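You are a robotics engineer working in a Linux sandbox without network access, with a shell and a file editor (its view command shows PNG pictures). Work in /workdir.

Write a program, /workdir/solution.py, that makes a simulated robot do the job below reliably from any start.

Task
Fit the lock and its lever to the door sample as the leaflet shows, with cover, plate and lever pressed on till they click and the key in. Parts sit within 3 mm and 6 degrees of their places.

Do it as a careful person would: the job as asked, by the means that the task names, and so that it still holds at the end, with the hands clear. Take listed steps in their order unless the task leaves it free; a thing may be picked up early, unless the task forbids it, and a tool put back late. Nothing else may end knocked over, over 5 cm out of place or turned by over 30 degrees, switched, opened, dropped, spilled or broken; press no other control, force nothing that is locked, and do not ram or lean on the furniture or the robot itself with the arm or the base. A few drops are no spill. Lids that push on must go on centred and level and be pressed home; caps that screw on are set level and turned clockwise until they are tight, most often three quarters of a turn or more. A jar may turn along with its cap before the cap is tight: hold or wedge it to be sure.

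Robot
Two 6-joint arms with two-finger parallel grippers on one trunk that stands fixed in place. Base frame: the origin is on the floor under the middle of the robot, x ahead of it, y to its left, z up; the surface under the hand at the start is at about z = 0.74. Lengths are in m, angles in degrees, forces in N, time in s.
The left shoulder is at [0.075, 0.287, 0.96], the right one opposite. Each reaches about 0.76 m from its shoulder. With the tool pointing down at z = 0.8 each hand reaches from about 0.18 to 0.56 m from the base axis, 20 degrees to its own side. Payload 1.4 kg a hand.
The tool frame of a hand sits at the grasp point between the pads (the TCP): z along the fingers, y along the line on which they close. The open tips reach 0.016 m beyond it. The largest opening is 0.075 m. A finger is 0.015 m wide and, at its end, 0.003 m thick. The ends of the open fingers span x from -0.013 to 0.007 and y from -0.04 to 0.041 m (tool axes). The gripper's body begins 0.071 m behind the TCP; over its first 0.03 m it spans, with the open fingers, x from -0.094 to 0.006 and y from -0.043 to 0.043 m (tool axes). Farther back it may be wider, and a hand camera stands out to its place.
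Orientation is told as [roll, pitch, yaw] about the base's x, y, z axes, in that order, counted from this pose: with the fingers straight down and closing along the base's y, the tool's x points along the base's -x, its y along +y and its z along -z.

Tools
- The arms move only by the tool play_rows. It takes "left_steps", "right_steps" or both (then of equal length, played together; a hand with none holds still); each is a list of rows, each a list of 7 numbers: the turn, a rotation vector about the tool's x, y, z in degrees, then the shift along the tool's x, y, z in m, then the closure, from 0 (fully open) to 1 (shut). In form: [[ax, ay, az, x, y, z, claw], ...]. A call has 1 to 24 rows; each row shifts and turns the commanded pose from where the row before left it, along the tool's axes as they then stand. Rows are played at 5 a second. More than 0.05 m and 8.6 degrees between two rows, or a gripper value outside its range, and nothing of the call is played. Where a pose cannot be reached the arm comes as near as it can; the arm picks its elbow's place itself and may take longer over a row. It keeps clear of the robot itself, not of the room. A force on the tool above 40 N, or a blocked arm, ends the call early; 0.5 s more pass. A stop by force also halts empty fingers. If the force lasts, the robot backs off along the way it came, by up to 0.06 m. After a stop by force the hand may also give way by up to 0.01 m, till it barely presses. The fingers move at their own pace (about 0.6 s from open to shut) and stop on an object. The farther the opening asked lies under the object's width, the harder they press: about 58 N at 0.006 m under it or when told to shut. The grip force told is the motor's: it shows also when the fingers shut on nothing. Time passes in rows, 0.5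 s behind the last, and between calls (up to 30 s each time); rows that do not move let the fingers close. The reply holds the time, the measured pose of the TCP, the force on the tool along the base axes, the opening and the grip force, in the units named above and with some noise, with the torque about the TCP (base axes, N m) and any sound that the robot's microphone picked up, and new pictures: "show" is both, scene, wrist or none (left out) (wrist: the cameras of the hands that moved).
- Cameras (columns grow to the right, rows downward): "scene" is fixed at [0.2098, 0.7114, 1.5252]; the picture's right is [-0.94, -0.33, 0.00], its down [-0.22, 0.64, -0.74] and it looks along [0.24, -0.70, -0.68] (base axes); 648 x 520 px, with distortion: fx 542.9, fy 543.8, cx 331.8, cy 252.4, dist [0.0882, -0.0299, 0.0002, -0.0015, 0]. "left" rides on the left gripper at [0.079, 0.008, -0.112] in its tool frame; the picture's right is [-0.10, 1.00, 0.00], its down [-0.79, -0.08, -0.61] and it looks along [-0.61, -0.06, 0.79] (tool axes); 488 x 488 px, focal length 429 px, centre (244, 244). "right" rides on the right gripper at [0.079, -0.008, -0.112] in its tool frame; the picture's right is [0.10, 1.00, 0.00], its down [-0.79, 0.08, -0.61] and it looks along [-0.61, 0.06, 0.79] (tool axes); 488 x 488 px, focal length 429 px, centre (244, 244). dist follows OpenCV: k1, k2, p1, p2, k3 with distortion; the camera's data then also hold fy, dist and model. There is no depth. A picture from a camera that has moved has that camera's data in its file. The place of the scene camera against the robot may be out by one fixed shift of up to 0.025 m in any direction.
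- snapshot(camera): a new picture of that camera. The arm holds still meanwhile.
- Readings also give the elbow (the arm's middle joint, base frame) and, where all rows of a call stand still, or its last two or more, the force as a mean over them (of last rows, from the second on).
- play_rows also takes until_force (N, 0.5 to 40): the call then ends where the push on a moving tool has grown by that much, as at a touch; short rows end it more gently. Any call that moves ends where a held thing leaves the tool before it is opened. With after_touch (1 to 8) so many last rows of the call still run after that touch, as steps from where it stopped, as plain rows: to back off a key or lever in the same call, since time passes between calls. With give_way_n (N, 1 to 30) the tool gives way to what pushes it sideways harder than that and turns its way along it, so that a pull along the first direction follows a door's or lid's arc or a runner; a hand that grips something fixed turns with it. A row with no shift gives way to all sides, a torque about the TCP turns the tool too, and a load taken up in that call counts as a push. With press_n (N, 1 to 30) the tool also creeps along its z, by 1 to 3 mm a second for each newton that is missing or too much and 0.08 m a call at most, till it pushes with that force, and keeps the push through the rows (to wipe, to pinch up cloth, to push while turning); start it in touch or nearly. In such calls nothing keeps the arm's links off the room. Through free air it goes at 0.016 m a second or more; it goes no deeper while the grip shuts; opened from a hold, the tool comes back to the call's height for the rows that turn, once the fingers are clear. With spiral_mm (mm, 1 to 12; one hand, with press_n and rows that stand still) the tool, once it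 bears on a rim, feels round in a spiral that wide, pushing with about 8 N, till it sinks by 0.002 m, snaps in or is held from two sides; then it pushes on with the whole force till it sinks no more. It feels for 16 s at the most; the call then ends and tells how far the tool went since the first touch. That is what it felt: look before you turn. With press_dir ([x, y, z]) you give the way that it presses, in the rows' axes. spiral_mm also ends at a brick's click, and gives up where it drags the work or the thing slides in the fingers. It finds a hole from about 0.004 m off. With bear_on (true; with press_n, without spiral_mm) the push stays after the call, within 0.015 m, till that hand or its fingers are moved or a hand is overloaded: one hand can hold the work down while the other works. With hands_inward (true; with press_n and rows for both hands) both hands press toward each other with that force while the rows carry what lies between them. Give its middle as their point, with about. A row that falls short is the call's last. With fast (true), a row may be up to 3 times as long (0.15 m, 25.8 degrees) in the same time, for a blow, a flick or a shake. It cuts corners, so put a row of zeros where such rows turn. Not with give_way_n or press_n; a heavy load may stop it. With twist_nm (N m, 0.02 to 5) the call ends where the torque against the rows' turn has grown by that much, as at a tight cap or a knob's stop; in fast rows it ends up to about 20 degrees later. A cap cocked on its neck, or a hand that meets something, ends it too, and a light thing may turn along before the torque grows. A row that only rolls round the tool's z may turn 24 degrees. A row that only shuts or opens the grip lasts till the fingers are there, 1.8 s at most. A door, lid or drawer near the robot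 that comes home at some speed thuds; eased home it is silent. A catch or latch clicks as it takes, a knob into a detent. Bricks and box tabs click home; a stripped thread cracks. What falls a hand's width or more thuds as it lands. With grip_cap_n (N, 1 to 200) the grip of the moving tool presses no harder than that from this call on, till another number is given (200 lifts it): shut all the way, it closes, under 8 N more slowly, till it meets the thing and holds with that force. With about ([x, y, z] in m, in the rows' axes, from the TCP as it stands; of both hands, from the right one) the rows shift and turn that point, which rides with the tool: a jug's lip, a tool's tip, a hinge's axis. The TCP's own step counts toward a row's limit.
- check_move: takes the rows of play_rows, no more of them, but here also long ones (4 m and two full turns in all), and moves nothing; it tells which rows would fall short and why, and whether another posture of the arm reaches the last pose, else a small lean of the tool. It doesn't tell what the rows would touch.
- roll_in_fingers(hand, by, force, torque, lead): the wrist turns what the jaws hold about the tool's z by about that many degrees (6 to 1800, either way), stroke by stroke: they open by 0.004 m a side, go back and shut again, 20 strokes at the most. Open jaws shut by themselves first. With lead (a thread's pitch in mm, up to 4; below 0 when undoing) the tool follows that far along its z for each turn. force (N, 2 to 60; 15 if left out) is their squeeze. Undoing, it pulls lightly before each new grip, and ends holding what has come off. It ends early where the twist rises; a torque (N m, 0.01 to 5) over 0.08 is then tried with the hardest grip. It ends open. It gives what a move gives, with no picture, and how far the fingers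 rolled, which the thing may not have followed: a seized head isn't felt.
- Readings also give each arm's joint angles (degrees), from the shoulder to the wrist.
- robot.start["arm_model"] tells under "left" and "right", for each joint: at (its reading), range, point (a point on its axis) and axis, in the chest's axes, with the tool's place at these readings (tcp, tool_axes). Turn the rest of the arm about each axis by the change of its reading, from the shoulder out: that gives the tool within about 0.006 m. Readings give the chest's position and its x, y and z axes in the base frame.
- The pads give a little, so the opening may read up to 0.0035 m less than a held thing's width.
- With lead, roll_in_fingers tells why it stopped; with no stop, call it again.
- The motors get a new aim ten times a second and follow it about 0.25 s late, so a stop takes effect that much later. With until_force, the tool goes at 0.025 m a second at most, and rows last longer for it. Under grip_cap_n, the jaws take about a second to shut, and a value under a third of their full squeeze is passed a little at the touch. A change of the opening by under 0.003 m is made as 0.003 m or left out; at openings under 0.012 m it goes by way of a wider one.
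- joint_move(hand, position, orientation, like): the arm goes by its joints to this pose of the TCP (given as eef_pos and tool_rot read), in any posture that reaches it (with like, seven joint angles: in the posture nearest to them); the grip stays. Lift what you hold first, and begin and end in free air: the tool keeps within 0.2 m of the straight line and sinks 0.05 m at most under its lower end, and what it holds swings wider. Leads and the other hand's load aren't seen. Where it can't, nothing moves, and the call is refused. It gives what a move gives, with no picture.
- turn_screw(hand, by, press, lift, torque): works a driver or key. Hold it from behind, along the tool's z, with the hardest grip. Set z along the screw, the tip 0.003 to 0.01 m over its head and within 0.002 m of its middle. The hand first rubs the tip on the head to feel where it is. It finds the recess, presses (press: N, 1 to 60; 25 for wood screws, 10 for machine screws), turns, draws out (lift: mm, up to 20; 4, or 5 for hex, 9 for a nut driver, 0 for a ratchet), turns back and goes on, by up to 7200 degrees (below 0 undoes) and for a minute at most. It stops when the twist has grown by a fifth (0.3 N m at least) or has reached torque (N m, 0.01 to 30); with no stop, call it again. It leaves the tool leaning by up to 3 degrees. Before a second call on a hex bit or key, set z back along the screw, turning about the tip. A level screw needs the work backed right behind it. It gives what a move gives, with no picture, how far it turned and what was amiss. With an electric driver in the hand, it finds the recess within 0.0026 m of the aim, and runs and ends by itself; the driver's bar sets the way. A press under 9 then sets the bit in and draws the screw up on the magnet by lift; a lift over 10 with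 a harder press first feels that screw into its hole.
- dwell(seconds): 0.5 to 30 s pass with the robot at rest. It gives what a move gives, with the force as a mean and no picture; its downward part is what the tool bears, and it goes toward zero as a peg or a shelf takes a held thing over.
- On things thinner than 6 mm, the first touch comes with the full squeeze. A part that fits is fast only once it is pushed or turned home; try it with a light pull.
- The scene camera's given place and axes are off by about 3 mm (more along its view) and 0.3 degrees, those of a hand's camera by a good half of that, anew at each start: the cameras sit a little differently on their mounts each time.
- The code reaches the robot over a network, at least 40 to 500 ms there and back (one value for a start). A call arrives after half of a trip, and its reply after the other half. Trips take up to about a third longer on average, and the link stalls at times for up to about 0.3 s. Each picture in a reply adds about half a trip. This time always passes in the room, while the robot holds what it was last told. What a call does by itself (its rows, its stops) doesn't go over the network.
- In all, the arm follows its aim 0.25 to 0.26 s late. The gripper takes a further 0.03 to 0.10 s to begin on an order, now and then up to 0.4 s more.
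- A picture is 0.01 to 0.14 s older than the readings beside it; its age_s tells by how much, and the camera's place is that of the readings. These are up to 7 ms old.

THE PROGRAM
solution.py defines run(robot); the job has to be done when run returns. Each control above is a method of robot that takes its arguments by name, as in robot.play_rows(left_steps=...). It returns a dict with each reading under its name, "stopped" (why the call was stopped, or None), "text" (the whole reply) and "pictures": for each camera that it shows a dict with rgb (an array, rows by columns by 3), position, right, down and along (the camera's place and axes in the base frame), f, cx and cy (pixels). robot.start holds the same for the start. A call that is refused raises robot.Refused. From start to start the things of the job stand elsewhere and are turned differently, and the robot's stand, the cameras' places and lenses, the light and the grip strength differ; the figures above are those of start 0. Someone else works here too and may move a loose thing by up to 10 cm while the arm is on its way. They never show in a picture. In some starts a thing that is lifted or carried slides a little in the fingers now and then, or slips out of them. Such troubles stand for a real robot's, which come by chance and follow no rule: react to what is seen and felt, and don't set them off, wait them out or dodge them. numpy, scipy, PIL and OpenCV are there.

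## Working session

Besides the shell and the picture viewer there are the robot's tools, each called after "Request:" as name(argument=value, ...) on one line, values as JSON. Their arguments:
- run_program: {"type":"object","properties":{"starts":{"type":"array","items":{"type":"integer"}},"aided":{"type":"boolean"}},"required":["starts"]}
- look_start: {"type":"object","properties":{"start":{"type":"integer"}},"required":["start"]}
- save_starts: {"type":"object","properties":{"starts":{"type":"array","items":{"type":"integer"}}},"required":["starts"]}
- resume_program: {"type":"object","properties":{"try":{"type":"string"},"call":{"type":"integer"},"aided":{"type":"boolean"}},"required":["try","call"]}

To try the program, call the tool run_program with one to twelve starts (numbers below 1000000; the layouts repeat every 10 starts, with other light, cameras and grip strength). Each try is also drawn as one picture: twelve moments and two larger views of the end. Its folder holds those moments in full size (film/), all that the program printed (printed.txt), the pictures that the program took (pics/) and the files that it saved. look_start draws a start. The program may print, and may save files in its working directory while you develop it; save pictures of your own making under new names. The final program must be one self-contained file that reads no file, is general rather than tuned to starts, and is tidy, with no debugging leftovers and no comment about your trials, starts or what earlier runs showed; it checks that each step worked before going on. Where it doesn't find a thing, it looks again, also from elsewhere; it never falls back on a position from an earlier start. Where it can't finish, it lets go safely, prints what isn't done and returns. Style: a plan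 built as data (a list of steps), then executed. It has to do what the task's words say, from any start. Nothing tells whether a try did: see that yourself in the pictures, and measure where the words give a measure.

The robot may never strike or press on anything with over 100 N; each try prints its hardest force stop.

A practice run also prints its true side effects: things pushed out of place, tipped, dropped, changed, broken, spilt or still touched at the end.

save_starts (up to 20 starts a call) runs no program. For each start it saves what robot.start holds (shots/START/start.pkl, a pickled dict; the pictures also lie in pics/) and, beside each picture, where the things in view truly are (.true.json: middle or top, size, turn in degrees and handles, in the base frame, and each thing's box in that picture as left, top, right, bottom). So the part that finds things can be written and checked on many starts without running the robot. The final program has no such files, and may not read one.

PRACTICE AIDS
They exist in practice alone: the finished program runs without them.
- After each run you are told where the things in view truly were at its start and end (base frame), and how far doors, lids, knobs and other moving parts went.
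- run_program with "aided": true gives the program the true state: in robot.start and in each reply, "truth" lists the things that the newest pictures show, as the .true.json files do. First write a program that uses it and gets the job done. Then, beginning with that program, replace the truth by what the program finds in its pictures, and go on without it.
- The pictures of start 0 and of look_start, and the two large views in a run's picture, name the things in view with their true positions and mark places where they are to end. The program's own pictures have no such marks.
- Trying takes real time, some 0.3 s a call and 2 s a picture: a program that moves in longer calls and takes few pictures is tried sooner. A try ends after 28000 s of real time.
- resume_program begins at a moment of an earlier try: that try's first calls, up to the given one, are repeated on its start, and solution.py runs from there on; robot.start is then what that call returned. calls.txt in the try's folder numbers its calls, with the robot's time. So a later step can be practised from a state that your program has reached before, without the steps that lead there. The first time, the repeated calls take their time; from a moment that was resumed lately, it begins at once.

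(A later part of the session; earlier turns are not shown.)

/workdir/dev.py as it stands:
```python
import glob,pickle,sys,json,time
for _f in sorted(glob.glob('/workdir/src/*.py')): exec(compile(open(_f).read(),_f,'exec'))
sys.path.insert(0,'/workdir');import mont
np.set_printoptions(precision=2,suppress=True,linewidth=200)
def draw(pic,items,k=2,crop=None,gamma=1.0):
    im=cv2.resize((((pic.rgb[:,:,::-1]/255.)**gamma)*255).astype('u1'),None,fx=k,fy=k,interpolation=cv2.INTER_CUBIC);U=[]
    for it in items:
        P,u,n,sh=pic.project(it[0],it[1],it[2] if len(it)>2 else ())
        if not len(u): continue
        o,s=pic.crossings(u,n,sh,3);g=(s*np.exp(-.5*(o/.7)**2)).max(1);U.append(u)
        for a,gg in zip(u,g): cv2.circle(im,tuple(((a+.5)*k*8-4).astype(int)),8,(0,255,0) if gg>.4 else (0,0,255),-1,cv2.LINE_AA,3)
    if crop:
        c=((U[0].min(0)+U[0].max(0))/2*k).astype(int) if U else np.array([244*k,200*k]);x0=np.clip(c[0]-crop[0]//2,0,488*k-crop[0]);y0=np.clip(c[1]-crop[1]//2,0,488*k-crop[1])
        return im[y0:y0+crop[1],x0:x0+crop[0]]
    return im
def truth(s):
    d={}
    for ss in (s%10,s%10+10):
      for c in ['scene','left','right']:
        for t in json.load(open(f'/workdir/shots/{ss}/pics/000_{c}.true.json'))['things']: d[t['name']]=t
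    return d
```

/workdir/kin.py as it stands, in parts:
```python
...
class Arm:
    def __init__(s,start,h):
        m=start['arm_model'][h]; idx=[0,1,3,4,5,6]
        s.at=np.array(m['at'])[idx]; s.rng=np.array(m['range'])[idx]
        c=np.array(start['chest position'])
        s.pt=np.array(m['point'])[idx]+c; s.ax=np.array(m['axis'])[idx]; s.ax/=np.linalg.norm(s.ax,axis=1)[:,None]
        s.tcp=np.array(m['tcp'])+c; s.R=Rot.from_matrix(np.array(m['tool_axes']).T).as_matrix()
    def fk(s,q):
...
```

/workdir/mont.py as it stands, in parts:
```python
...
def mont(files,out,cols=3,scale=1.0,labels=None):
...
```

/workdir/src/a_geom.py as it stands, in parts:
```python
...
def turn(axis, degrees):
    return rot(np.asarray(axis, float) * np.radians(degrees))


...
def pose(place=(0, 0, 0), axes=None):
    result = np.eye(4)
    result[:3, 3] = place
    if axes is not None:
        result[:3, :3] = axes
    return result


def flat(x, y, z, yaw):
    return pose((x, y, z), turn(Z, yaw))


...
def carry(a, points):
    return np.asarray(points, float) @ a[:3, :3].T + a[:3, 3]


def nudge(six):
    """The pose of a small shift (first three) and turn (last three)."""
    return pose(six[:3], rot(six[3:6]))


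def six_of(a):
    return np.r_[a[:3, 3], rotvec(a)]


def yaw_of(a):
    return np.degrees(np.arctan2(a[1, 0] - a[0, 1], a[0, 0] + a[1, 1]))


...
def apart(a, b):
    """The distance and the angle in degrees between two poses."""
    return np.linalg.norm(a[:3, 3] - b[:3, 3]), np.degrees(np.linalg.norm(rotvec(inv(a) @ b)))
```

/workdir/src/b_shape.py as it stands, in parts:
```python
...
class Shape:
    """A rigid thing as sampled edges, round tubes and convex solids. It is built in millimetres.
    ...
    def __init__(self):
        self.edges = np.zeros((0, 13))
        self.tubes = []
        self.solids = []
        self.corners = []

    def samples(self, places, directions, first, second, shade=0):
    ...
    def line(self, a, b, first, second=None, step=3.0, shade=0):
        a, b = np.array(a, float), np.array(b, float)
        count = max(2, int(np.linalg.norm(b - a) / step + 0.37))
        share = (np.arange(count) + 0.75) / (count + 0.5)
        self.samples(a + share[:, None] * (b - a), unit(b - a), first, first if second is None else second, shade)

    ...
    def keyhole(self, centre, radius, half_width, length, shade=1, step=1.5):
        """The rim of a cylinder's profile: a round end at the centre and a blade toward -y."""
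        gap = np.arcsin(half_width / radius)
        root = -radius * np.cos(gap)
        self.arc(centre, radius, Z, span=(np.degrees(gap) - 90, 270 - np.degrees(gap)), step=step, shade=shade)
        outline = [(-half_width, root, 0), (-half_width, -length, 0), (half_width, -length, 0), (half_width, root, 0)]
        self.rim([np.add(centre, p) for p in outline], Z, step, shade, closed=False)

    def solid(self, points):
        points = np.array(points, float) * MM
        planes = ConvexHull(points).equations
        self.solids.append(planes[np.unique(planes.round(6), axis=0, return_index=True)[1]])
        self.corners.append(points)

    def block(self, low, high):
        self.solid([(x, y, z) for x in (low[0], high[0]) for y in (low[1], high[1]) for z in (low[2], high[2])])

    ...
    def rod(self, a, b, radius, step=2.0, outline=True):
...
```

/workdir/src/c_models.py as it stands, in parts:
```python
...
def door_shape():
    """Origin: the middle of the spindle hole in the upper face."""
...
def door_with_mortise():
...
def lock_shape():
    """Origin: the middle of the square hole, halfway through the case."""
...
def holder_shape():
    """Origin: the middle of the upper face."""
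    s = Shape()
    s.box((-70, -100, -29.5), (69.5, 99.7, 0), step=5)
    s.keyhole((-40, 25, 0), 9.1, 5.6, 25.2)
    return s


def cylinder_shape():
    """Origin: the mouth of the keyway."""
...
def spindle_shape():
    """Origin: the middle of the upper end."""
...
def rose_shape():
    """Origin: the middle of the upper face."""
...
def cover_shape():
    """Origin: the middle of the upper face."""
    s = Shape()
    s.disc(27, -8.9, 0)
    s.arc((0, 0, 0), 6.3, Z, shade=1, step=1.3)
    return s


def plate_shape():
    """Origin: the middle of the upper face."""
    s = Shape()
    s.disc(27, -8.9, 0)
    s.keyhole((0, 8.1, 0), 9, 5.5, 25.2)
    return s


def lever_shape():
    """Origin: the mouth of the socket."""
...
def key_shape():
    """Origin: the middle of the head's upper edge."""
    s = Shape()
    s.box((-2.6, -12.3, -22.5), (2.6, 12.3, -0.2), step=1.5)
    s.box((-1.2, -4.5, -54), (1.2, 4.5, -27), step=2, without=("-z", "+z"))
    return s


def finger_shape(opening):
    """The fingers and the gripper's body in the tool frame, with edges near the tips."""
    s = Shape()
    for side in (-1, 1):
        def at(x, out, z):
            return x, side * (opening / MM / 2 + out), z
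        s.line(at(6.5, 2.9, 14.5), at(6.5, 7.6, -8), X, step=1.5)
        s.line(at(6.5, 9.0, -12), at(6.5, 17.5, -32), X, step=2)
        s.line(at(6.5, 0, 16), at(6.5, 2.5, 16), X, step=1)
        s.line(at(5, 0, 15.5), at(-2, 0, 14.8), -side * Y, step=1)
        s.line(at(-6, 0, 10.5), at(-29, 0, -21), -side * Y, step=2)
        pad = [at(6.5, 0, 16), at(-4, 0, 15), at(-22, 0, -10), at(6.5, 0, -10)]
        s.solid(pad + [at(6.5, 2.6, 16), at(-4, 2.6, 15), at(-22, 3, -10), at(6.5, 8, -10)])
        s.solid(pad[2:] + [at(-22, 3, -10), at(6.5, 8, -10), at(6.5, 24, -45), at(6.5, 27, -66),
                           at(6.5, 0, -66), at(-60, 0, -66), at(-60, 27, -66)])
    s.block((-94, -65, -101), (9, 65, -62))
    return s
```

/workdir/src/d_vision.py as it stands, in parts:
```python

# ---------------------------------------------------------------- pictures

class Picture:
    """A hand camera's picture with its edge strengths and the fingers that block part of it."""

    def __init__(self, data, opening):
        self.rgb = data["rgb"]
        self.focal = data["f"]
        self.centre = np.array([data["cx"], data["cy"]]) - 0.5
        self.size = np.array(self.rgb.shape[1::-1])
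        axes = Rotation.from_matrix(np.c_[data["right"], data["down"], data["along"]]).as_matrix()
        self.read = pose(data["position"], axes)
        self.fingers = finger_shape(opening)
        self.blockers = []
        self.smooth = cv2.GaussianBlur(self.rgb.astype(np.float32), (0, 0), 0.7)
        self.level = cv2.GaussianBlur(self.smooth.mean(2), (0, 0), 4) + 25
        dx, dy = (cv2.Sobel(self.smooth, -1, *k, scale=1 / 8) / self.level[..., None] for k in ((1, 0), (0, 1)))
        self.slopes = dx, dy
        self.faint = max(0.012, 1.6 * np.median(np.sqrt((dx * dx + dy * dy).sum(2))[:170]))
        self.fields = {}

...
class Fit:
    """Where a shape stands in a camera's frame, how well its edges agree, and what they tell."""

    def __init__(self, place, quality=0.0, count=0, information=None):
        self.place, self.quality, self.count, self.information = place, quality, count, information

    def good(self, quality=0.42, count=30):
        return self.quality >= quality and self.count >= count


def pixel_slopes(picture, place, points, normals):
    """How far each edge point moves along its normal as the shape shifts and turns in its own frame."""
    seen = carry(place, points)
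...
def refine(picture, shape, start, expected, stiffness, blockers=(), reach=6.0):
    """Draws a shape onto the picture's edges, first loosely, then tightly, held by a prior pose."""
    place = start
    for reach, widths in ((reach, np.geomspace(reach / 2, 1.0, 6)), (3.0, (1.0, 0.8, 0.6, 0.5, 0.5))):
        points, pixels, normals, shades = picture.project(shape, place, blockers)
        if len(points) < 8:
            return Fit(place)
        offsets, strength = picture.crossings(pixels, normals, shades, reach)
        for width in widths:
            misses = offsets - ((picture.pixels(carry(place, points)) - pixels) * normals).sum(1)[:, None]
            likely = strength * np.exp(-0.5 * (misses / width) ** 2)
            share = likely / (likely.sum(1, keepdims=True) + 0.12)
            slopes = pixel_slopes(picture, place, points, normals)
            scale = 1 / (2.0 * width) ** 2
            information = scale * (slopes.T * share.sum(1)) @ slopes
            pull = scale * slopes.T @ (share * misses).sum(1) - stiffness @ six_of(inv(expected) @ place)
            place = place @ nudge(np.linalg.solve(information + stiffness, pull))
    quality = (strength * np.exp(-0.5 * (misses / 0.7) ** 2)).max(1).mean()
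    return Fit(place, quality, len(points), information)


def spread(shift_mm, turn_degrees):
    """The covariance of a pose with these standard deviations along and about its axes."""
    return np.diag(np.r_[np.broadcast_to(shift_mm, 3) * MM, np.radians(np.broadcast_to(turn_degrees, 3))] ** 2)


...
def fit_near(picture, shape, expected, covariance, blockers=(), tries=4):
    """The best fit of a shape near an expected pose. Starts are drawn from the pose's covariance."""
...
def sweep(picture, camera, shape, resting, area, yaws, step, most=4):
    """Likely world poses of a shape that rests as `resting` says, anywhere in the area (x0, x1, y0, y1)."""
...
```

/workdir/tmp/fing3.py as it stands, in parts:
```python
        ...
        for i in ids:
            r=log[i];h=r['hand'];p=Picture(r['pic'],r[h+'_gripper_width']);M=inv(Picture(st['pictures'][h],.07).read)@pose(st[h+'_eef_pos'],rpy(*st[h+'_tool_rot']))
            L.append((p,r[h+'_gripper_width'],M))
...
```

```bash
cd /workdir && python3 - <<'E'
s=open('src/c_models.py').read()
i=s.index('def finger_shape')
s=s[:i]+'''def finger_shape(opening):
    """The fingers and the gripper's body in the tool frame, with edges near the tips."""
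    s = Shape()
    for side in (-1, 1):
        def at(x, out, z):
            return x, side * (opening / MM / 2 + out), z
        s.line(at(7.05, 3.05, 13.2), at(7.05, 6.7, -7.3), X, step=1.5)
        s.line(at(7.3, 7.75, -13.3), at(7.3, 15.7, -32.3), X, step=1.5)
        s.line(at(6, 0.6, 16.1), at(6, 2.0, 16.1), X, step=0.5)
        s.line(at(3, 0, 14.45), at(-2, 0, 14.45), -side * Y, step=1.2)
        s.line(at(-9, 0, 10.2), at(-36.2, 1.2, -21.3), -side * Y, step=3)
        waist = [at(-26, 0, -10), at(7, 0, -10), at(-26, 3, -10), at(7, 7.3, -10)]
        s.solid(waist + [at(7, 0, 16), at(-5, 0, 15), at(7, 2.6, 16), at(-5, 2.6, 15)])
        s.solid(waist + [at(7, 22, -47), at(7, 24, -66), at(7, 0, -66), at(-72, 0, -66), at(-72, 24, -66)])
    s.block((-94, -60, -101), (9, 60, -64))
    return s


def hand_shape(opening):
    """The gripper with its camera and wrist, in the tool frame."""
    s = finger_shape(opening)
    s.block((9, -32, -146), (104, 32, -96))
    s.rod((-44, 0, -200), (-44, 0, -101), 36, outline=False)
    return s


def forearm_shape():
    """Origin: the wrist's pitch joint; z runs toward the elbow."""
    s = Shape()
    s.rod((0, 0, -35), (0, 0, 250), 40, outline=False)
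    return s
'''
open('src/c_models.py','w').write(s)
s=open('src/b_shape.py').read()
s=s.replace("        self.corners = []\n","        self.cloud = np.zeros((0, 3))\n")
s=s.replace('''        planes = ConvexHull(points).equations
        self.solids.append(planes[np.unique(planes.round(6), axis=0, return_index=True)[1]])
        self.corners.append(points)
''','''        hull = ConvexHull(points)
        self.solids.append(hull.equations[np.unique(hull.equations.round(6), axis=0, return_index=True)[1]])
        ends = points[hull.simplices], points[np.roll(hull.simplices, 1, axis=1)]
        cloud = np.linspace(*ends, 2 + int(np.ptp(points, axis=0).max() / 0.005)).reshape(-1, 3)
        cells = np.unique(np.round(cloud / 0.006).astype(int) @ (1, 1000, 1000000), return_index=True)[1]
        self.cloud = np.vstack([self.cloud, points, cloud[cells]])
''')
s+='''
    def distance(self, points, limit):
        """How far the nearest of the points is from this shape, or the limit if that is less."""
        near = points[((points > self.cloud.min(0) - limit) & (points < self.cloud.max(0) + limit)).all(1)]
        if not len(near):
            return limit
        return min(limit, *((near @ planes[:, :3].T + planes[:, 3]).max(1).min() for planes in self.solids))


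def gap(first, first_place, second, second_place, limit=0.03):
    """The room between two shapes, up to a limit; below 0 where they overlap."""
    between = inv(first_place) @ second_place
    room = first.distance(carry(between, second.cloud), limit)
    return min(room, second.distance(carry(inv(between), first.cloud), limit))
'''
open('src/b_shape.py','w').write(s.replace("gap = np.arcsin(half_width / radius)","half = np.arcsin(half_width / radius)").replace("np.cos(gap)","np.cos(half)").replace("np.degrees(gap)","np.degrees(half)"))
E
cat > src/e_belief.py <<'E'


# ---------------------------------------------------------------- arms and beliefs

HANDS = ("left", "right")
TABLE = 0.74


def read_pose(reply, hand):
    axes = Rotation.from_euler("xyz", reply[hand + "_tool_rot"], degrees=True).as_matrix()
    return pose(reply[hand + "_eef_pos"], axes @ np.diag([-1.0, 1, -1]))


def camera_pose(data):
    return pose(data["position"], Rotation.from_matrix(np.c_[data["right"], data["down"], data["along"]]).as_matrix())


class Chain:
    """An arm's geometry: a swivel, three parallel joints, and two wrist joints whose axes meet."""

    def __init__(self, start, hand):
        model, moving = start["arm_model"][hand], [0, 1, 3, 4, 5, 6]
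        at, points, axes = (np.array(model[key], float)[moving] for key in ("at", "point", "axis"))
        self.limits = np.array(model["range"], float)[moving]
        self.base = start["chest position"] + np.r_[points[0, :2], points[1, 2]]
        self.shoulder = np.linalg.norm(points[1, :2] - points[0, :2])
        wrist = points[4] + axes[4] * ((points[5] - points[4]) @ axes[4])
        self.lengths = np.linalg.norm(np.diff([*points[1:4], wrist], axis=0), axis=1)
        forearm = (points[3] - points[2]) @ turn(Z, -at[0])
        self.bend = np.degrees(np.arctan2(forearm[0], forearm[2])) - at[1] - at[2]
        self.tip = np.array(model["tool_axes"]) @ (model["tcp"] - wrist)

    def links(self, q):
        """The tool's pose, and for each joint a point on its axis and that axis."""
        swivel = turn(Z, -q[0])
        angles = np.radians(np.cumsum(q[1:4]) + (0, self.bend, 0))
        steps = self.lengths[:, None] * (np.sin(angles)[:, None] * swivel[:, 0] + np.cos(angles)[:, None] * Z)
        points = self.base + np.cumsum([0 * Z, self.shoulder * swivel[:, 0], *steps, 0 * Z], axis=0)
        pitched = swivel @ rot(Y * angles[2])
        axes = pitched @ turn(X, 90 - q[4]) @ turn(Z, -q[5])
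        lines = np.array([-Z, *[swivel[:, 1]] * 3, -pitched[:, 0], -axes[:, 2]])
        return pose(points[5] + axes @ self.tip, axes), points, lines

    def tool(self, q):
        return self.links(q)[0]

    def slopes(self, q):
        """How the tool shifts and turns in its own frame per radian of each joint."""
        tool, points, lines = self.links(q)
        return np.c_[np.cross(lines, tool[:3, 3] - points) @ tool[:3, :3], lines @ tool[:3, :3]].T

    def joints(self, tool):
        """The joint angles for a tool pose. Out of reach, the elbow's angle lies below its range."""
        wrist = tool[:3, 3] - tool[:3, :3] @ self.tip - self.base
        swivel = -np.degrees(np.arctan2(wrist[1], wrist[0]))
        axes = turn(Z, swivel) @ tool[:3, :3]
        pitch = np.arctan2(axes[0, 2], axes[2, 2]) % (2 * np.pi)
        out = np.hypot(*wrist[:2]) - self.shoulder - self.lengths[2] * np.sin(pitch)
        up = wrist[2] - self.lengths[2] * np.cos(pitch)
        upper, lower = self.lengths[:2]
        cosine = (out ** 2 + up ** 2 - upper ** 2 - lower ** 2) / (2 * upper * lower)
        elbow = np.arccos(np.clip(cosine, -1, 1)) - 10 * max(cosine - 1, 0) - (cosine > 1)
        lift = np.arctan2(out, up) - np.arctan2(lower * np.sin(elbow), upper + lower * np.cos(elbow))
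        side, roll = np.arcsin(np.clip(-axes[1, 2], -1, 1)), np.arctan2(axes[1, 0], axes[1, 1])
        q = np.degrees([0, lift, elbow, pitch - lift - elbow, -side, -roll])
        return q + (swivel, 0, -self.bend, self.bend, 90, 0)

    def margin(self, q):
        """Degrees left to the nearest joint limit; a nearly straight elbow counts as one."""
        return min((q - self.limits[:, 0]).min(), (self.limits[:, 1] - q).min(), (q[2] + self.bend - 22) / 2)


def adjoint(a):
    """Carries a small shift and turn from the frame `a` to the frame that it is given in."""
    result = np.kron(np.eye(2), a[:3, :3])
    result[:3, 3:] = np.cross(a[:3, 3], a[:3, :3].T).T
    return result


class Belief:
    """A Kalman filter over the arms' errors and a tree of poses: cameras and things hang on parents.

    Each arm has a lasting error per joint and a passing one, which fades as the arm moves.
    """

    LASTING = np.radians([1.0, 1.5, 1.5, 2.5, 2.5, 2.5])
    PASSING = np.radians([0.08, 0.08, 0.1, 0.15, 0.15, 0.15])

    def __init__(self, start):
        self.chains = {hand: Chain(start, hand) for hand in HANDS}
        self.q, self.errors, self.mounts, self.parent, self.local, self.slot = {}, {}, {}, {}, {}, {}
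        self.cov = np.zeros((0, 0))
        for hand in HANDS:
            self.q[hand] = self.chains[hand].joints(read_pose(start, hand))
            self.errors[hand] = np.zeros(12)
            self.extend(hand, np.diag(np.r_[self.LASTING, self.PASSING] ** 2))
            self.mounts[hand] = inv(read_pose(start, hand)) @ camera_pose(start["pictures"][hand])
            self.put(hand + " camera", hand, self.mounts[hand], spread((1.6, 1.6, 3), 0.2))

    def extend(self, name, cov):
        self.slot[name] = slice(len(self.cov), len(self.cov) + len(cov))
        self.cov = np.pad(self.cov, (0, len(cov)))
        self.cov[self.slot[name], self.slot[name]] = cov

    def put(self, name, parent, local, cov):
        """Forgets what was known of a thing and sets it anew."""
        if name not in self.slot:
            self.extend(name, cov)
        rows = self.slot[name]
        self.cov[rows], self.cov[:, rows] = 0, 0
        self.cov[rows, rows] = cov
        self.parent[name], self.local[name] = parent, local

    def loosen(self, name, cov):
        self.cov[self.slot[name], self.slot[name]] += cov

    def hang(self, name, parent):
        """Gives a thing another parent where it stands."""
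        self.local[name], slopes = self.between(parent, name)
        change = np.eye(len(self.cov))
        change[self.slot[name]] = slopes
        self.cov = change @ self.cov @ change.T
        self.parent[name] = parent

    def moved(self, hand, read):
        """Takes in a new reading of the tool's pose."""
        q = self.chains[hand].joints(read)
        way = np.abs(q - self.q[hand]).max()
        keep = np.exp(-np.sqrt(way / 25)) if way > 0.15 else 1.0
        scale = np.ones(len(self.cov))
        scale[self.slot[hand]][6:] = keep
        self.cov *= np.outer(scale, scale)
        self.loosen(hand, np.diag(np.r_[self.PASSING ** 2 * way / 1000, self.PASSING ** 2 * (1 - keep ** 2)]))
        self.errors[hand][6:] *= keep
        self.q[hand] = q

    def offsets(self, hand):
        """True less read joint angles, in degrees."""
        return np.degrees(self.errors[hand][:6] + self.errors[hand][6:])

    def place(self, name):
        if name in HANDS:
            return self.chains[name].tool(self.q[name] + self.offsets(name))
        return np.eye(4) if name == "room" else self.place(self.parent[name]) @ self.local[name]

    def slopes(self, name):
        result = np.zeros((6, len(self.cov)))
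        if name in HANDS:
            result[:, self.slot[name]] = np.tile(self.chains[name].slopes(self.q[name] + self.offsets(name)), 2)
        elif name != "room":
            result = adjoint(inv(self.local[name])) @ self.slopes(self.parent[name])
            result[:, self.slot[name]] += np.eye(6)
        return result

    def between(self, frame, name):
        """A thing's pose in another's frame, and its slopes with respect to the filter's state."""
        place = inv(self.place(frame)) @ self.place(name)
        return place, self.slopes(name) - adjoint(inv(place)) @ self.slopes(frame)

    def expect(self, frame, name):
        place, slopes = self.between(frame, name)
        return place, slopes @ self.cov @ slopes.T

    def learn(self, frame, name, place, information, pull=np.zeros(6)):
        """Takes in a measured pose of a thing in a frame; `pull` is the evidence's slope at that pose."""
        total = np.zeros(len(self.cov))
        for _ in range(3):
            now, slopes = self.between(frame, name)
            gain = self.cov @ slopes.T @ np.linalg.inv(np.eye(6) + information @ slopes @ self.cov @ slopes.T)
            step = gain @ (pull + information @ (six_of(inv(now) @ place) + slopes @ total)) - total
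            total += step
            for key, rows in self.slot.items():
                if key in HANDS:
                    self.errors[key] += step[rows]
                else:
                    self.local[key] = self.local[key] @ nudge(step[rows])
        self.cov -= gain @ information @ slopes @ self.cov
        self.cov = (self.cov + self.cov.T) / 2

    def surprise(self, frame, name, fit):
        """The squared number of standard deviations by which a fit departs from what was expected."""
        now, cov = self.expect(frame, name)
        pull = fit.pull + fit.information @ six_of(inv(now) @ fit.place)
        information = fit.information + np.linalg.inv(spread(300, 100))
        return pull @ np.linalg.solve(information + information @ cov @ information, pull)
E
python3 - <<'E'
s=open('/workdir/src/d_vision.py').read()
s=s.replace('''    def __init__(self, place, quality=0.0, count=0, information=None):
        self.place, self.quality, self.count, self.information = place, quality, count, information
''','''    def __init__(self, place, quality=0.0, count=0, information=np.zeros((6, 6)), pull=np.zeros(6)):
        self.place, self.quality, self.count = place, quality, count
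        temper = np.linalg.inv(np.eye(6) + information @ spread(0.12, 0.06))
        self.information, self.pull = temper @ information, temper @ pull
''')
s=s.replace("    return Fit(place, quality, len(points), information)","    return Fit(place, quality, len(points), information, stiffness @ six_of(inv(expected) @ place))")
s=s.replace('''    def __init__(self, data, opening):''','''    def __init__(self, data):''')
s=s.replace('''        axes = Rotation.from_matrix(np.c_[data["right"], data["down"], data["along"]]).as_matrix()
        self.read = pose(data["position"], axes)
        self.fingers = finger_shape(opening)
''','')
s=s.replace('''with its edge strengths and the fingers that block part of it''','with its edge strengths and the shapes that block part of it')
open('/workdir/src/d_vision.py','w').write(s)
E
cd /workdir; cat > tmp/t_chain.py <<'E'
exec(open('/workdir/dev.py').read())
for s in (10,12,15):
    st,log=pickle.load(open(f'runs/007_start{s}/log.pkl','rb'))
    for h in HANDS:
        c=Chain(st,h);print(c.base,c.shoulder*1e3,c.lengths*1e3,c.bend,c.tip*1e3)
        for r in log[1:9:3]:
            T=read_pose(r,h);q=c.joints(T);print('  ',q-np.array(r[h+'_joint angles'])[[0,1,3,4,5,6]],apart(c.tool(q),T))
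q=np.array([20,30,70,10,70,40.]);J=c.slopes(q);print(abs(J-np.array([six_of(inv(c.tool(q))@c.tool(q+np.degrees(1e-6)*e))/1e-6 for e in np.eye(6)]).T).max(),c.joints(c.tool(q)))
t=time.time();h=hand_shape(.075);print(time.time()-t,len(h.cloud));d=door_shape();print(len(d.cloud));t=time.time();print(gap(h,np.eye(4),d,pose((0,0,.06))),time.time()-t)
E
python3 tmp/t_chain.py
```

```text
[0.06 0.3  0.96] 19.992248497855357 [264.02 252.26  74.01] -13.738445622498588 [ 44.05   0.01 166.3 ]
   [-0.01  0.09 -0.1   0.01 -0.   -0.01] (np.float64(1.716587549445839e-16), np.float64(2.574124371731322e-14))
   [ 0.01 -0.02  0.06 -0.04  0.01  0.01] (np.float64(0.0), np.float64(6.375663082442763e-15))
   [-0.05  0.01  0.01 -0.02  0.   -0.05] (np.float64(2.2887833992611187e-16), np.float64(5.334101065846473e-15))
[ 0.06 -0.3   0.96] 20.03247363657319 [263.96 252.23  74.  ] -13.824497287990027 [ 44.02  -0.07 166.26]
   [29.85  0.02  0.14 -0.15 -0.61 -0.55] (np.float64(1.6653345369377348e-16), np.float64(1.9487400204857242e-14))
   [30.02 -0.01  0.16 -0.15 -0.6  -0.18] (np.float64(7.850462293418876e-17), np.float64(5.020155307024313e-15))
   [-66.2   -0.02   0.06  -0.04  -0.22  -0.57] (np.float64(5.551115123125783e-17), np.float64(3.533237815884976e-15))
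[0.06 0.3  0.96] 19.961212388028915 [264.01 252.32  73.99] -13.76052539720618 [ 43.93   0.01 166.34]
   [ 0.04  0.07 -0.04  0.08 -0.09 -0.06] (np.float64(4.163336342344337e-17), np.float64(9.035275768149438e-15))
   [-0.   -0.02  0.05  0.06 -0.01 -0.  ] (np.float64(2.482534153247273e-16), np.float64(1.6382374204517763e-14))
   [ 0.   -0.03 -0.02  0.04  0.    0.1 ] (np.float64(7.850462293418876e-17), np.float64(2.7857737520645633e-14))
[ 0.06 -0.3   0.96] 20.012496096189505 [263.99 252.18  73.95] -13.81583621080658 [ 44.02  -0.02 166.35]
   [29.81  0.02 -0.01 -0.01  0.4   0.01] (np.float64(1.2412670766236366e-16), np.float64(3.585767772762308e-14))
   [29.77  0.09  0.02 -0.01  0.4  -0.03] (np.float64(5.551115123125783e-17), np.float64(1.877708274993512e-14))
   [-66.37   0.04  -0.     0.06   0.11  -0.83] (np.float64(6.938893903907228e-17), np.float64(1.042036242505648e-14))
[0.06 0.3  0.96] 19.95294464483877 [264.01 252.27  73.99] -13.747496578784137 [ 44.03   0.06 166.31]
   [-0.02 -0.02 -0.    0.02  0.03  0.07] (np.float64(1.3877787807814457e-16), np.float64(3.0991087788263525e-14))
   [-0.03  0.1  -0.08  0.08 -0.01 -0.03] (np.float64(1.6653345369377348e-16), np.float64(3.7173565010407375e-14))
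   [-0.03 -0.05  0.05  0.   -0.01 -0.03] (np.float64(5.551115123125783e-17), np.float64(3.4176817474509333e-15))
[ 0.06 -0.3   0.96] 19.940411229460643 [263.98 252.3   73.97] -225.2253563386555 [ 44.02  -0.03 166.32]
   [  30.34    0.08  211.42 -211.41    0.41    0.54] (np.float64(3.188872858294072e-16), np.float64(5.3392698990177596e-14))
   [  30.26    0.09  211.42 -211.41    0.41    0.56] (np.float64(2.7755575615628914e-16), np.float64(4.555548836276798e-14))
   [ -66.66    0.06  211.39 -211.45   -0.26   -0.24] (np.float64(2.607399605677454e-16), np.float64(5.099642058355962e-14))
1.0369571532692357e-07 [  20.   -113.46  380.45 -157.     70.     40.  ]
0.003874540328979492 1689
549
0.004399999999999994 0.0004889965057373047
```

```bash
cd /workdir && python3 - <<'E'
import pickle
st=pickle.load(open('shots/5/start.pkl','rb'));print(st['arm_model']['right'])
s=open('src/e_belief.py').read()
s=s.replace('''        self.limits = np.array(model["range"], float)[moving]
''','''        signs = np.array([1, 0, 0, 0, 1, 1]) * (-axes[0, 2] - 1) + 1
        at = at * signs + (0, 0, 0, 0, 90 * (1 - signs[4]), 0)
        self.limits = np.array(model["range"], float)[moving]
''')
E
```

```text
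{'at': [-45.57, 4.19, 0.0, 99.5, 75.8, 90.25, -45.5], 'range': [[-148.0, 173.0], [-88.0, 118.0], [0.0, 0.0], [2.0, 175.0], [-88.0, 88.0], [2.0, 178.0], [-118.0, 118.0]], 'point': [[0.06, -0.3, -0.0409], [0.074, -0.3143, 0.0], [0.074, -0.3143, 0.0], [0.0875, -0.328, 0.2633], [0.2641, -0.5082, 0.2636], [0.2922, -0.5369, 0.1899], [0.2646, -0.509, 0.1543]], 'axis': [[0.0, 0.0, 1.0], [0.7141, 0.7, 0.0], [0.0, 0.0, 0.0], [0.7141, 0.7, 0.0], [0.7141, 0.7, 0.0], [-0.7, 0.7141, -0.0088], [0.0031, -0.0093, -1.0]], 'slides': [False, False, False, False, False, False, False], 'tcp': [0.221, -0.5101, 0.0232], 'tool_axes': [[-1.0, 0.0012, -0.0031], [0.0012, 1.0, -0.0093], [0.0031, -0.0093, -1.0]]}
```

```bash
cd /workdir && python3 - <<'E'
s=open('src/e_belief.py').read()
s=s.replace('''        self.limits = np.array(model["range"], float)[moving]
''','''        self.limits = np.array(model["range"], float)[moving]
        self.limits[0] = np.sort(-axes[0, 2] * self.limits[0])
''').replace("@ turn(Z, -at[0])","@ turn(Z, axes[0, 2] * at[0])")
open('src/e_belief.py','w').write(s)
s=open('dev.py').read()
s+='''
'''
open('dev.py','w').write(s)
E
sed -i "s/q-np.array(r\[h+'_joint angles'\])\[\[0,1,3,4,5,6\]\],apart(c.tool(q),T)/q-np.array(r[h+'_joint angles'])[[0,1,3,4,5,6]]*(1 if h=='left' else np.array([-1,1,1,1,-1,-1]))/; s/(10,12,15)/(15,)/" tmp/t_chain.py; python3 tmp/t_chain.py
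```

```text
[0.06 0.3  0.96] 19.95294464483877 [264.01 252.27  73.99] -13.747496578784137 [ 44.03   0.06 166.31]
   [-0.02 -0.02 -0.    0.02  0.03  0.07]
   [-0.03  0.1  -0.08  0.08 -0.01 -0.03]
   [-0.03 -0.05  0.05  0.   -0.01 -0.03]
[ 0.06 -0.3   0.96] 19.940411229460643 [263.98 252.3   73.97] -13.756451445761485 [ 44.02  -0.03 166.32]
   [ -0.06   0.08  -0.04   0.06 180.01  -0.06]
   [  0.06   0.09  -0.05   0.06 180.01  -0.04]
   [ -0.06   0.06  -0.08   0.02 179.94  -0.04]
2.789743231979003e-07 [20. 30. 70. 10. 70. 40.]
0.004405975341796875 1689
549
0.004399999999999994 0.0006895065307617188
```

```bash
cd /workdir && python3 - <<'E'
exec(open('/workdir/dev.py').read())
print(json.load(open('shots/3/pics/000_scene.true.json'))['things'][:2])
for s in range(10):
    t=truth(s);print(s,'; '.join('%s %s'%(k.split()[-1],' '.join('%.0f'%(v*1e3) for v in (d.get('middle') or d.get('top')))) for k,d in t.items()))
E
```

```text
[{'name': 'mortise lock', 'centre': [0.61, 0.215, 0.771], 'size': [0.235, 0.091, 0.02], 'yaw': -94.0, 'tilt': 0, 'foot_top_z': [0.761, 0.781], 'box': [258, 92, 289, 140]}, {'name': 'lock cylinder', 'centre': [0.596, -0.238, 0.774], 'size': [0.033, 0.017, 0.068], 'yaw': -128.0, 'tilt': 0, 'foot_top_z': [0.74, 0.808], 'box': [435, 254, 453, 308]}]Traceback (most recent call last):
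  File "<stdin>", line 4, in <module>
  File "<stdin>", line 4, in <genexpr>
TypeError: 'NoneType' object is not iterable
```

```bash
cd /workdir && python3 - <<'E'
exec(open('/workdir/dev.py').read())
for s in range(10):
    t=truth(s);print(s,'; '.join('%s %s %.0f'%(k.split()[-1][:5],' '.join('%.0f'%(v*1e3) for v in d['centre']),d['yaw']+90) for k,d in sorted(t.items()) if k.split()[-1] not in('key','spindle','rose','lever')))
E
```

```text
0 tube 535 482 761 0; frame 435 615 760 0; grate 431 485 760 0; holde 599 -336 768 -2; rest 431 485 749 0; plate 380 15 744 260; seal 425 737 746 0; cylin 272 -304 774 267; rest 573 300 752 -6; lock 563 301 771 -6; cover 426 176 745 56; cup 542 565 772 0
1 holde 498 -419 768 25; plate 376 243 744 247; cylin 251 -301 774 -90; lock 623 281 771 28; cover 338 -6 745 105
2 tube 535 432 761 0; frame 435 565 760 0; grate 431 435 760 0; holde 440 -440 768 18; rest 431 435 749 0; sieve 542 597 746 0; plate 354 -73 744 182; cylin 672 -510 774 234; rest 466 196 752 6; lock 456 195 771 6; cover 571 201 745 -29
3 holde 479 -356 768 2; plate 344 -101 744 -28; cylin 596 -238 774 -38; lock 610 215 771 -4; cover 458 278 745 236
4 holde 425 -383 768 -10; plate 396 229 744 -48; cylin 661 -349 774 -55; rest 542 236 752 10; lock 532 235 771 10; cover 400 372 745 36
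5 holde 561 -433 768 21; plate 365 90 744 18; cylin 393 -405 774 98; lock 653 222 771 -15; cover 465 170 745 19
6 holde 361 -419 768 28; plate 293 -12 744 37; cylin 559 -255 774 226; lock 589 288 771 -18; cover 390 169 745 -54
7 holde 496 -380 768 -3; plate 449 173 744 67; cylin 347 -343 774 49; rest 605 225 752 -25; lock 597 229 771 -25; cover 411 -81 745 176
8 tube 585 532 761 0; frame 485 665 760 0; grate 481 535 760 0; holde 435 -296 768 -8; rest 481 535 749 0; plate 403 69 744 -20; cylin 403 -1 774 50; rest 624 311 752 26; lock 615 307 771 26; cover 469 435 745 142; cup 592 615 772 0
9 holde 455 -419 768 -4; plate 362 5 744 39; cylin 466 -273 774 137; lock 617 296 771 17; cover 346 144 745 -30
```

```bash
cd /workdir && python3 - <<'E'
s=open('/workdir/src/d_vision.py').read()
s=s.replace('''    def __init__(self, place, quality=0.0, count=0, information=np.zeros((6, 6)), pull=np.zeros(6)):
        self.place, self.quality, self.count = place, quality, count
''','''    def __init__(self, place, matches=(), shades=(), information=np.zeros((6, 6)), pull=np.zeros(6)):
        self.place, self.count = place, len(matches)
        self.quality = np.mean(matches) if self.count else 0.0
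        holes = np.compress(shades, matches)
        self.holes = holes.mean() if len(holes) >= 10 else None
''')
s=s.replace('''    def good(self, quality=0.42, count=30):
        return self.quality >= quality and self.count >= count
''','''    def good(self, quality=0.42, count=30):
        return self.quality >= quality and self.count >= count

    def __repr__(self):
        return "%.2f/%d" % (self.quality, self.count) + ("" if self.holes is None else "/%.2f" % self.holes)
''')
s=s.replace('''    quality = (strength * np.exp(-0.5 * (misses / 0.7) ** 2)).max(1).mean()
    return Fit(place, quality, len(points), information,''','''    matches = (strength * np.exp(-0.5 * (misses / 0.7) ** 2)).max(1)
    return Fit(place, matches, shades, information,''')
open('/workdir/src/d_vision.py','w').write(s)
E
cat > src/f_eyes.py <<'E'


# ---------------------------------------------------------------- finding and following things

class Kind:
    """What is known of a thing beforehand: its shape, where it rests, and how it is looked for."""

    def __init__(self, shape, parent, height, area=None, yaws=(0,), step=0.002, at=(0, 0), play=(1, 3)):
        self.shape, self.parent, self.area, self.yaws, self.step, self.play = shape, parent, area, yaws, step, play
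        self.resting = pose(np.r_[at, height] * MM)


def kinds():
    anywhere = (0.16, 0.76, -0.62, 0.62)
    return {
        "door": Kind(door_with_mortise(), "table", 64, (0.40, 0.72, -0.2, 0.2), range(-20, 21, 4), 0.004),
        "holder": Kind(holder_shape(), "table", 30, anywhere, range(-48, 49, 4), 0.004),
        "lock": Kind(lock_shape(), "table", 31, anywhere, range(-48, 49, 4), 0.004),
        "cover": Kind(cover_shape(), "table", 8.9, anywhere),
        "plate": Kind(plate_shape(), "table", 8.9, anywhere, range(0, 360, 20)),
        "cylinder": Kind(cylinder_shape(), "table", 68, anywhere, range(0, 360, 24)),
        "spindle": Kind(spindle_shape(), "holder", 67, at=(-40, 75)),
        "rose": Kind(rose_shape(), "holder", 7.7, at=(30, 60)),
        "lever": Kind(lever_shape(), "holder", 0.3, at=(20, -60)),
        "key": Kind(key_shape(), "holder", 30, at=(-40, -60)),
    }


class Eyes:
    """Fits the things' shapes to the hand cameras' pictures and keeps the belief up to date."""

    def __init__(self, start):
        self.belief = Belief(start)
        self.kinds = kinds()
        self.shapes = {}
        self.opening = {hand: start[hand + "_gripper_width"] for hand in HANDS}
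        self.belief.put("table", "room", pose(TABLE * Z), spread((0, 0, 3), (0.05, 0.05, 0)))

    def open_picture(self, hand, data):
        self.belief.moved(hand, camera_pose(data) @ inv(self.belief.mounts[hand]))
        picture = Picture(data)
        picture.hand, picture.camera = hand, hand + " camera"
        picture.blockers = [(finger_shape(self.opening[hand]), inv(self.belief.local[picture.camera]), 2 * MM)]
        return picture

    def blockers(self, picture, name):
        back = inv(self.belief.place(picture.camera))
        other = HANDS[picture.hand == "left"]
        found = [(shape, back @ self.belief.place(key), -0.6 * MM) for key, shape in self.shapes.items() if key != name]
        return found + [(hand_shape(self.opening[other]), back @ self.belief.place(other), 2 * MM)]

    def see_fingers(self, picture):
        """Learns from the fingers' edges how the camera sits on its hand."""
        shape = finger_shape(self.opening[picture.hand])
        shape.solids = []
        blockers, picture.blockers = picture.blockers, []
        expected, cov = self.belief.expect(picture.camera, picture.hand)
        fit = fit_near(picture, shape, expected, 2 * cov + spread(0.3, 0.05), tries=8)
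        picture.blockers = blockers
        if fit.good(0.68):
            self.belief.learn(picture.camera, picture.hand, fit.place, fit.information, fit.pull)
        return fit

    def see(self, picture, name, doubt=spread(0.5, 0.3), quality=0.42, count=30):
        """Fits a thing near where it is believed to be. Gives the fit, or None if it isn't seen there."""
        expected, cov = self.belief.expect(picture.camera, name)
        fit = fit_near(picture, self.shapes[name], expected, 2 * cov + doubt, self.blockers(picture, name))
        surprise = self.belief.surprise(picture.camera, name, fit)
        note(picture, name, fit, surprise)
        if not fit.good(quality, count):
            return None
        if surprise > 30:
            self.belief.loosen(name, doubt)
        self.belief.learn(picture.camera, name, fit.place, fit.information, fit.pull)
        return fit

    def candidates(self, picture, name, area=None):
        """Fits of a thing at the likeliest places on the table, best first."""
        kind = self.kinds[name]
        table, cov = self.belief.expect(picture.camera, "table")
        found = []
        for _, place in sweep(picture, inv(table), kind.shape, kind.resting, area or kind.area, kind.yaws, kind.step):
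            spin = 0.5 * (kind.yaws[1] - kind.yaws[0]) if len(kind.yaws) > 1 else 0.1
            slopes = adjoint(inv(place))
            slopes[[0, 1, 5]] = 0
            doubt = slopes @ cov @ slopes.T + spread((kind.step / MM, kind.step / MM, 1), (0.3, 0.3, spin))
            doubt += np.linalg.norm(doubt[2, 2]) * np.diag([0.5, 0.5, 0, 0, 0, 0])
            found.append(fit_near(picture, kind.shape, table @ place, doubt, self.blockers(picture, name)))
        return sorted(found, key=lambda fit: -fit.quality * min(1, fit.count / 80))

    def settle(self, picture, name, fit):
        """Takes a fit as the first sight of a thing that rests on the table."""
        kind = self.kinds[name]
        place = self.belief.between("table", picture.camera)[0] @ fit.place
        resting = flat(*place[:2, 3], 0, yaw_of(place)) @ kind.resting
        self.belief.put(name, "table", resting, spread((40, 40, 0.5), (0.1, 0.1, 5)))
        self.shapes[name] = kind.shape
        self.belief.learn(picture.camera, name, fit.place, fit.information, fit.pull)


def note(*what):
    pass
E
cat > tmp/t_sweep.py <<'E'
exec(open('/workdir/dev.py').read())
ims=[]
for s in range(10,20):
    st,log=pickle.load(open(f'runs/007_start{s}/log.pkl','rb'));E=Eyes(st);out=[]
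    E.belief.moved('right',read_pose(log[0],'right'))
    for i in (1,2,6,7):
        r=log[i];h=r['hand'];t=time.time()
        for hh in HANDS: E.belief.moved(hh,read_pose(r,hh))
        p=E.open_picture(h,r['pic']);ff=E.see_fingers(p)
        c=E.candidates(p,'door');out.append('%s %s %.1fs'%(ff,c[:3],time.time()-t))
        if i in(1,6): ims.append(draw(p,[(E.kinds['door'].shape,c[0].place)],1)[:300])
    print(s,' | '.join(out))
mont.mont(ims,'tmp/a.png',4,1)
E
python3 tmp/t_sweep.py
```

```text
10 0.84/98 [0.70/475/0.71, 0.70/475/0.71, 0.26/464/0.27] 1.1s | 0.86/98 [0.71/449/0.75, 0.39/364/0.21, 0.36/446/0.47] 1.0s | 0.92/98 [0.86/412/0.92, 0.86/414/0.92, 0.71/417/0.83] 1.0s | 0.89/98 [0.88/302/0.95, 0.75/303/0.89, 0.72/303/0.89] 0.9s
11 0.93/98 [0.83/475/0.91, 0.83/476/0.91, 0.66/472/0.69] 0.9s | 0.91/98 [0.82/448/0.91, 0.82/448/0.91, 0.44/352/0.21] 0.9s | 0.87/98 [0.85/391/0.93, 0.78/395/0.92, 0.75/393/0.86] 0.9s | 0.86/98 [0.85/284/0.95, 0.83/285/0.95, 0.35/280/0.42] 0.9s
12 0.92/98 [0.88/414/0.92, 0.87/414/0.92, 0.87/414/0.91] 0.9s | 0.90/98 [0.86/408/0.93, 0.86/408/0.93, 0.80/409/0.91] 0.9s | 0.93/98 [0.87/325/0.91, 0.74/326/0.82, 0.26/334/0.31] 0.8s | 0.93/98 [0.87/163/0.95, 0.29/338/0.40, 0.28/334/0.40] 0.8s
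13 0.90/98 [0.87/437/0.90, 0.87/437/0.90, 0.82/438/0.87] 1.0s | 0.92/98 [0.85/453/0.93, 0.85/454/0.93, 0.75/458/0.84] 0.9s | 0.92/98 [0.75/438/0.74, 0.75/438/0.74, 0.51/345/0.29] 0.9s | 0.89/98 [0.80/328/0.83, 0.70/327/0.79, 0.34/440/0.21] 0.9s
14 0.90/98 [0.78/477/0.81, 0.44/478/0.54, 0.34/436/0.32] 1.0s | 0.89/98 [0.79/437/0.85, 0.44/444/0.48, 0.39/380/0.22] 1.0s | 0.89/98 [0.79/411/0.85, 0.79/411/0.85, 0.78/411/0.84] 0.9s | 0.88/98 [0.82/408/0.89, 0.58/407/0.56, 0.33/412/0.43] 1.0s
15 0.91/98 [0.83/464/0.92, 0.64/469/0.72, 0.41/467/0.49] 1.0s | 0.90/98 [0.84/455/0.94, 0.84/455/0.94, 0.44/370/0.23] 1.0s | 0.90/98 [0.80/405/0.88, 0.80/406/0.88, 0.56/419/0.58] 0.9s | 0.90/98 [0.83/307/0.92, 0.83/307/0.92, 0.82/307/0.92] 0.9s
16 0.89/98 [0.78/479/0.81, 0.78/479/0.81, 0.52/481/0.59] 0.9s | 0.86/98 [0.80/444/0.85, 0.40/329/0.22, 0.36/433/0.44] 0.9s | 0.88/98 [0.78/389/0.81, 0.53/400/0.53, 0.46/284/0.37] 1.0s | 0.89/98 [0.79/285/0.85, 0.67/284/0.81, 0.51/281/0.68] 0.9s
17 0.88/98 [0.83/408/0.85, 0.83/408/0.85, 0.83/408/0.85] 0.9s | 0.92/98 [0.84/407/0.86, 0.84/407/0.85, 0.84/407/0.85] 1.0s | 0.89/98 [0.78/356/0.77, 0.78/355/0.77, 0.65/356/0.68] 0.9s | 0.89/98 [0.79/237/0.83, 0.21/225/0.22, 0.18/354/0.17] 0.9s
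18 0.91/98 [0.81/476/0.84, 0.81/476/0.84, 0.45/476/0.62] 1.0s | 0.93/98 [0.83/444/0.89, 0.83/444/0.89, 0.47/363/0.21] 0.9s | 0.92/98 [0.78/476/0.81, 0.78/477/0.81, 0.53/446/0.53] 0.9s | 0.89/98 [0.81/413/0.82, 0.81/413/0.82, 0.50/324/0.27] 0.8s
19 0.91/98 [0.84/481/0.90, 0.84/481/0.90, 0.84/482/0.90] 0.8s | 0.93/98 [0.85/449/0.94, 0.85/449/0.94, 0.47/356/0.24] 0.8s | 0.91/98 [0.78/416/0.81, 0.78/416/0.81, 0.78/416/0.81] 0.8s | 0.90/98 [0.81/325/0.86, 0.80/324/0.85, 0.75/325/0.85] 0.8s
```

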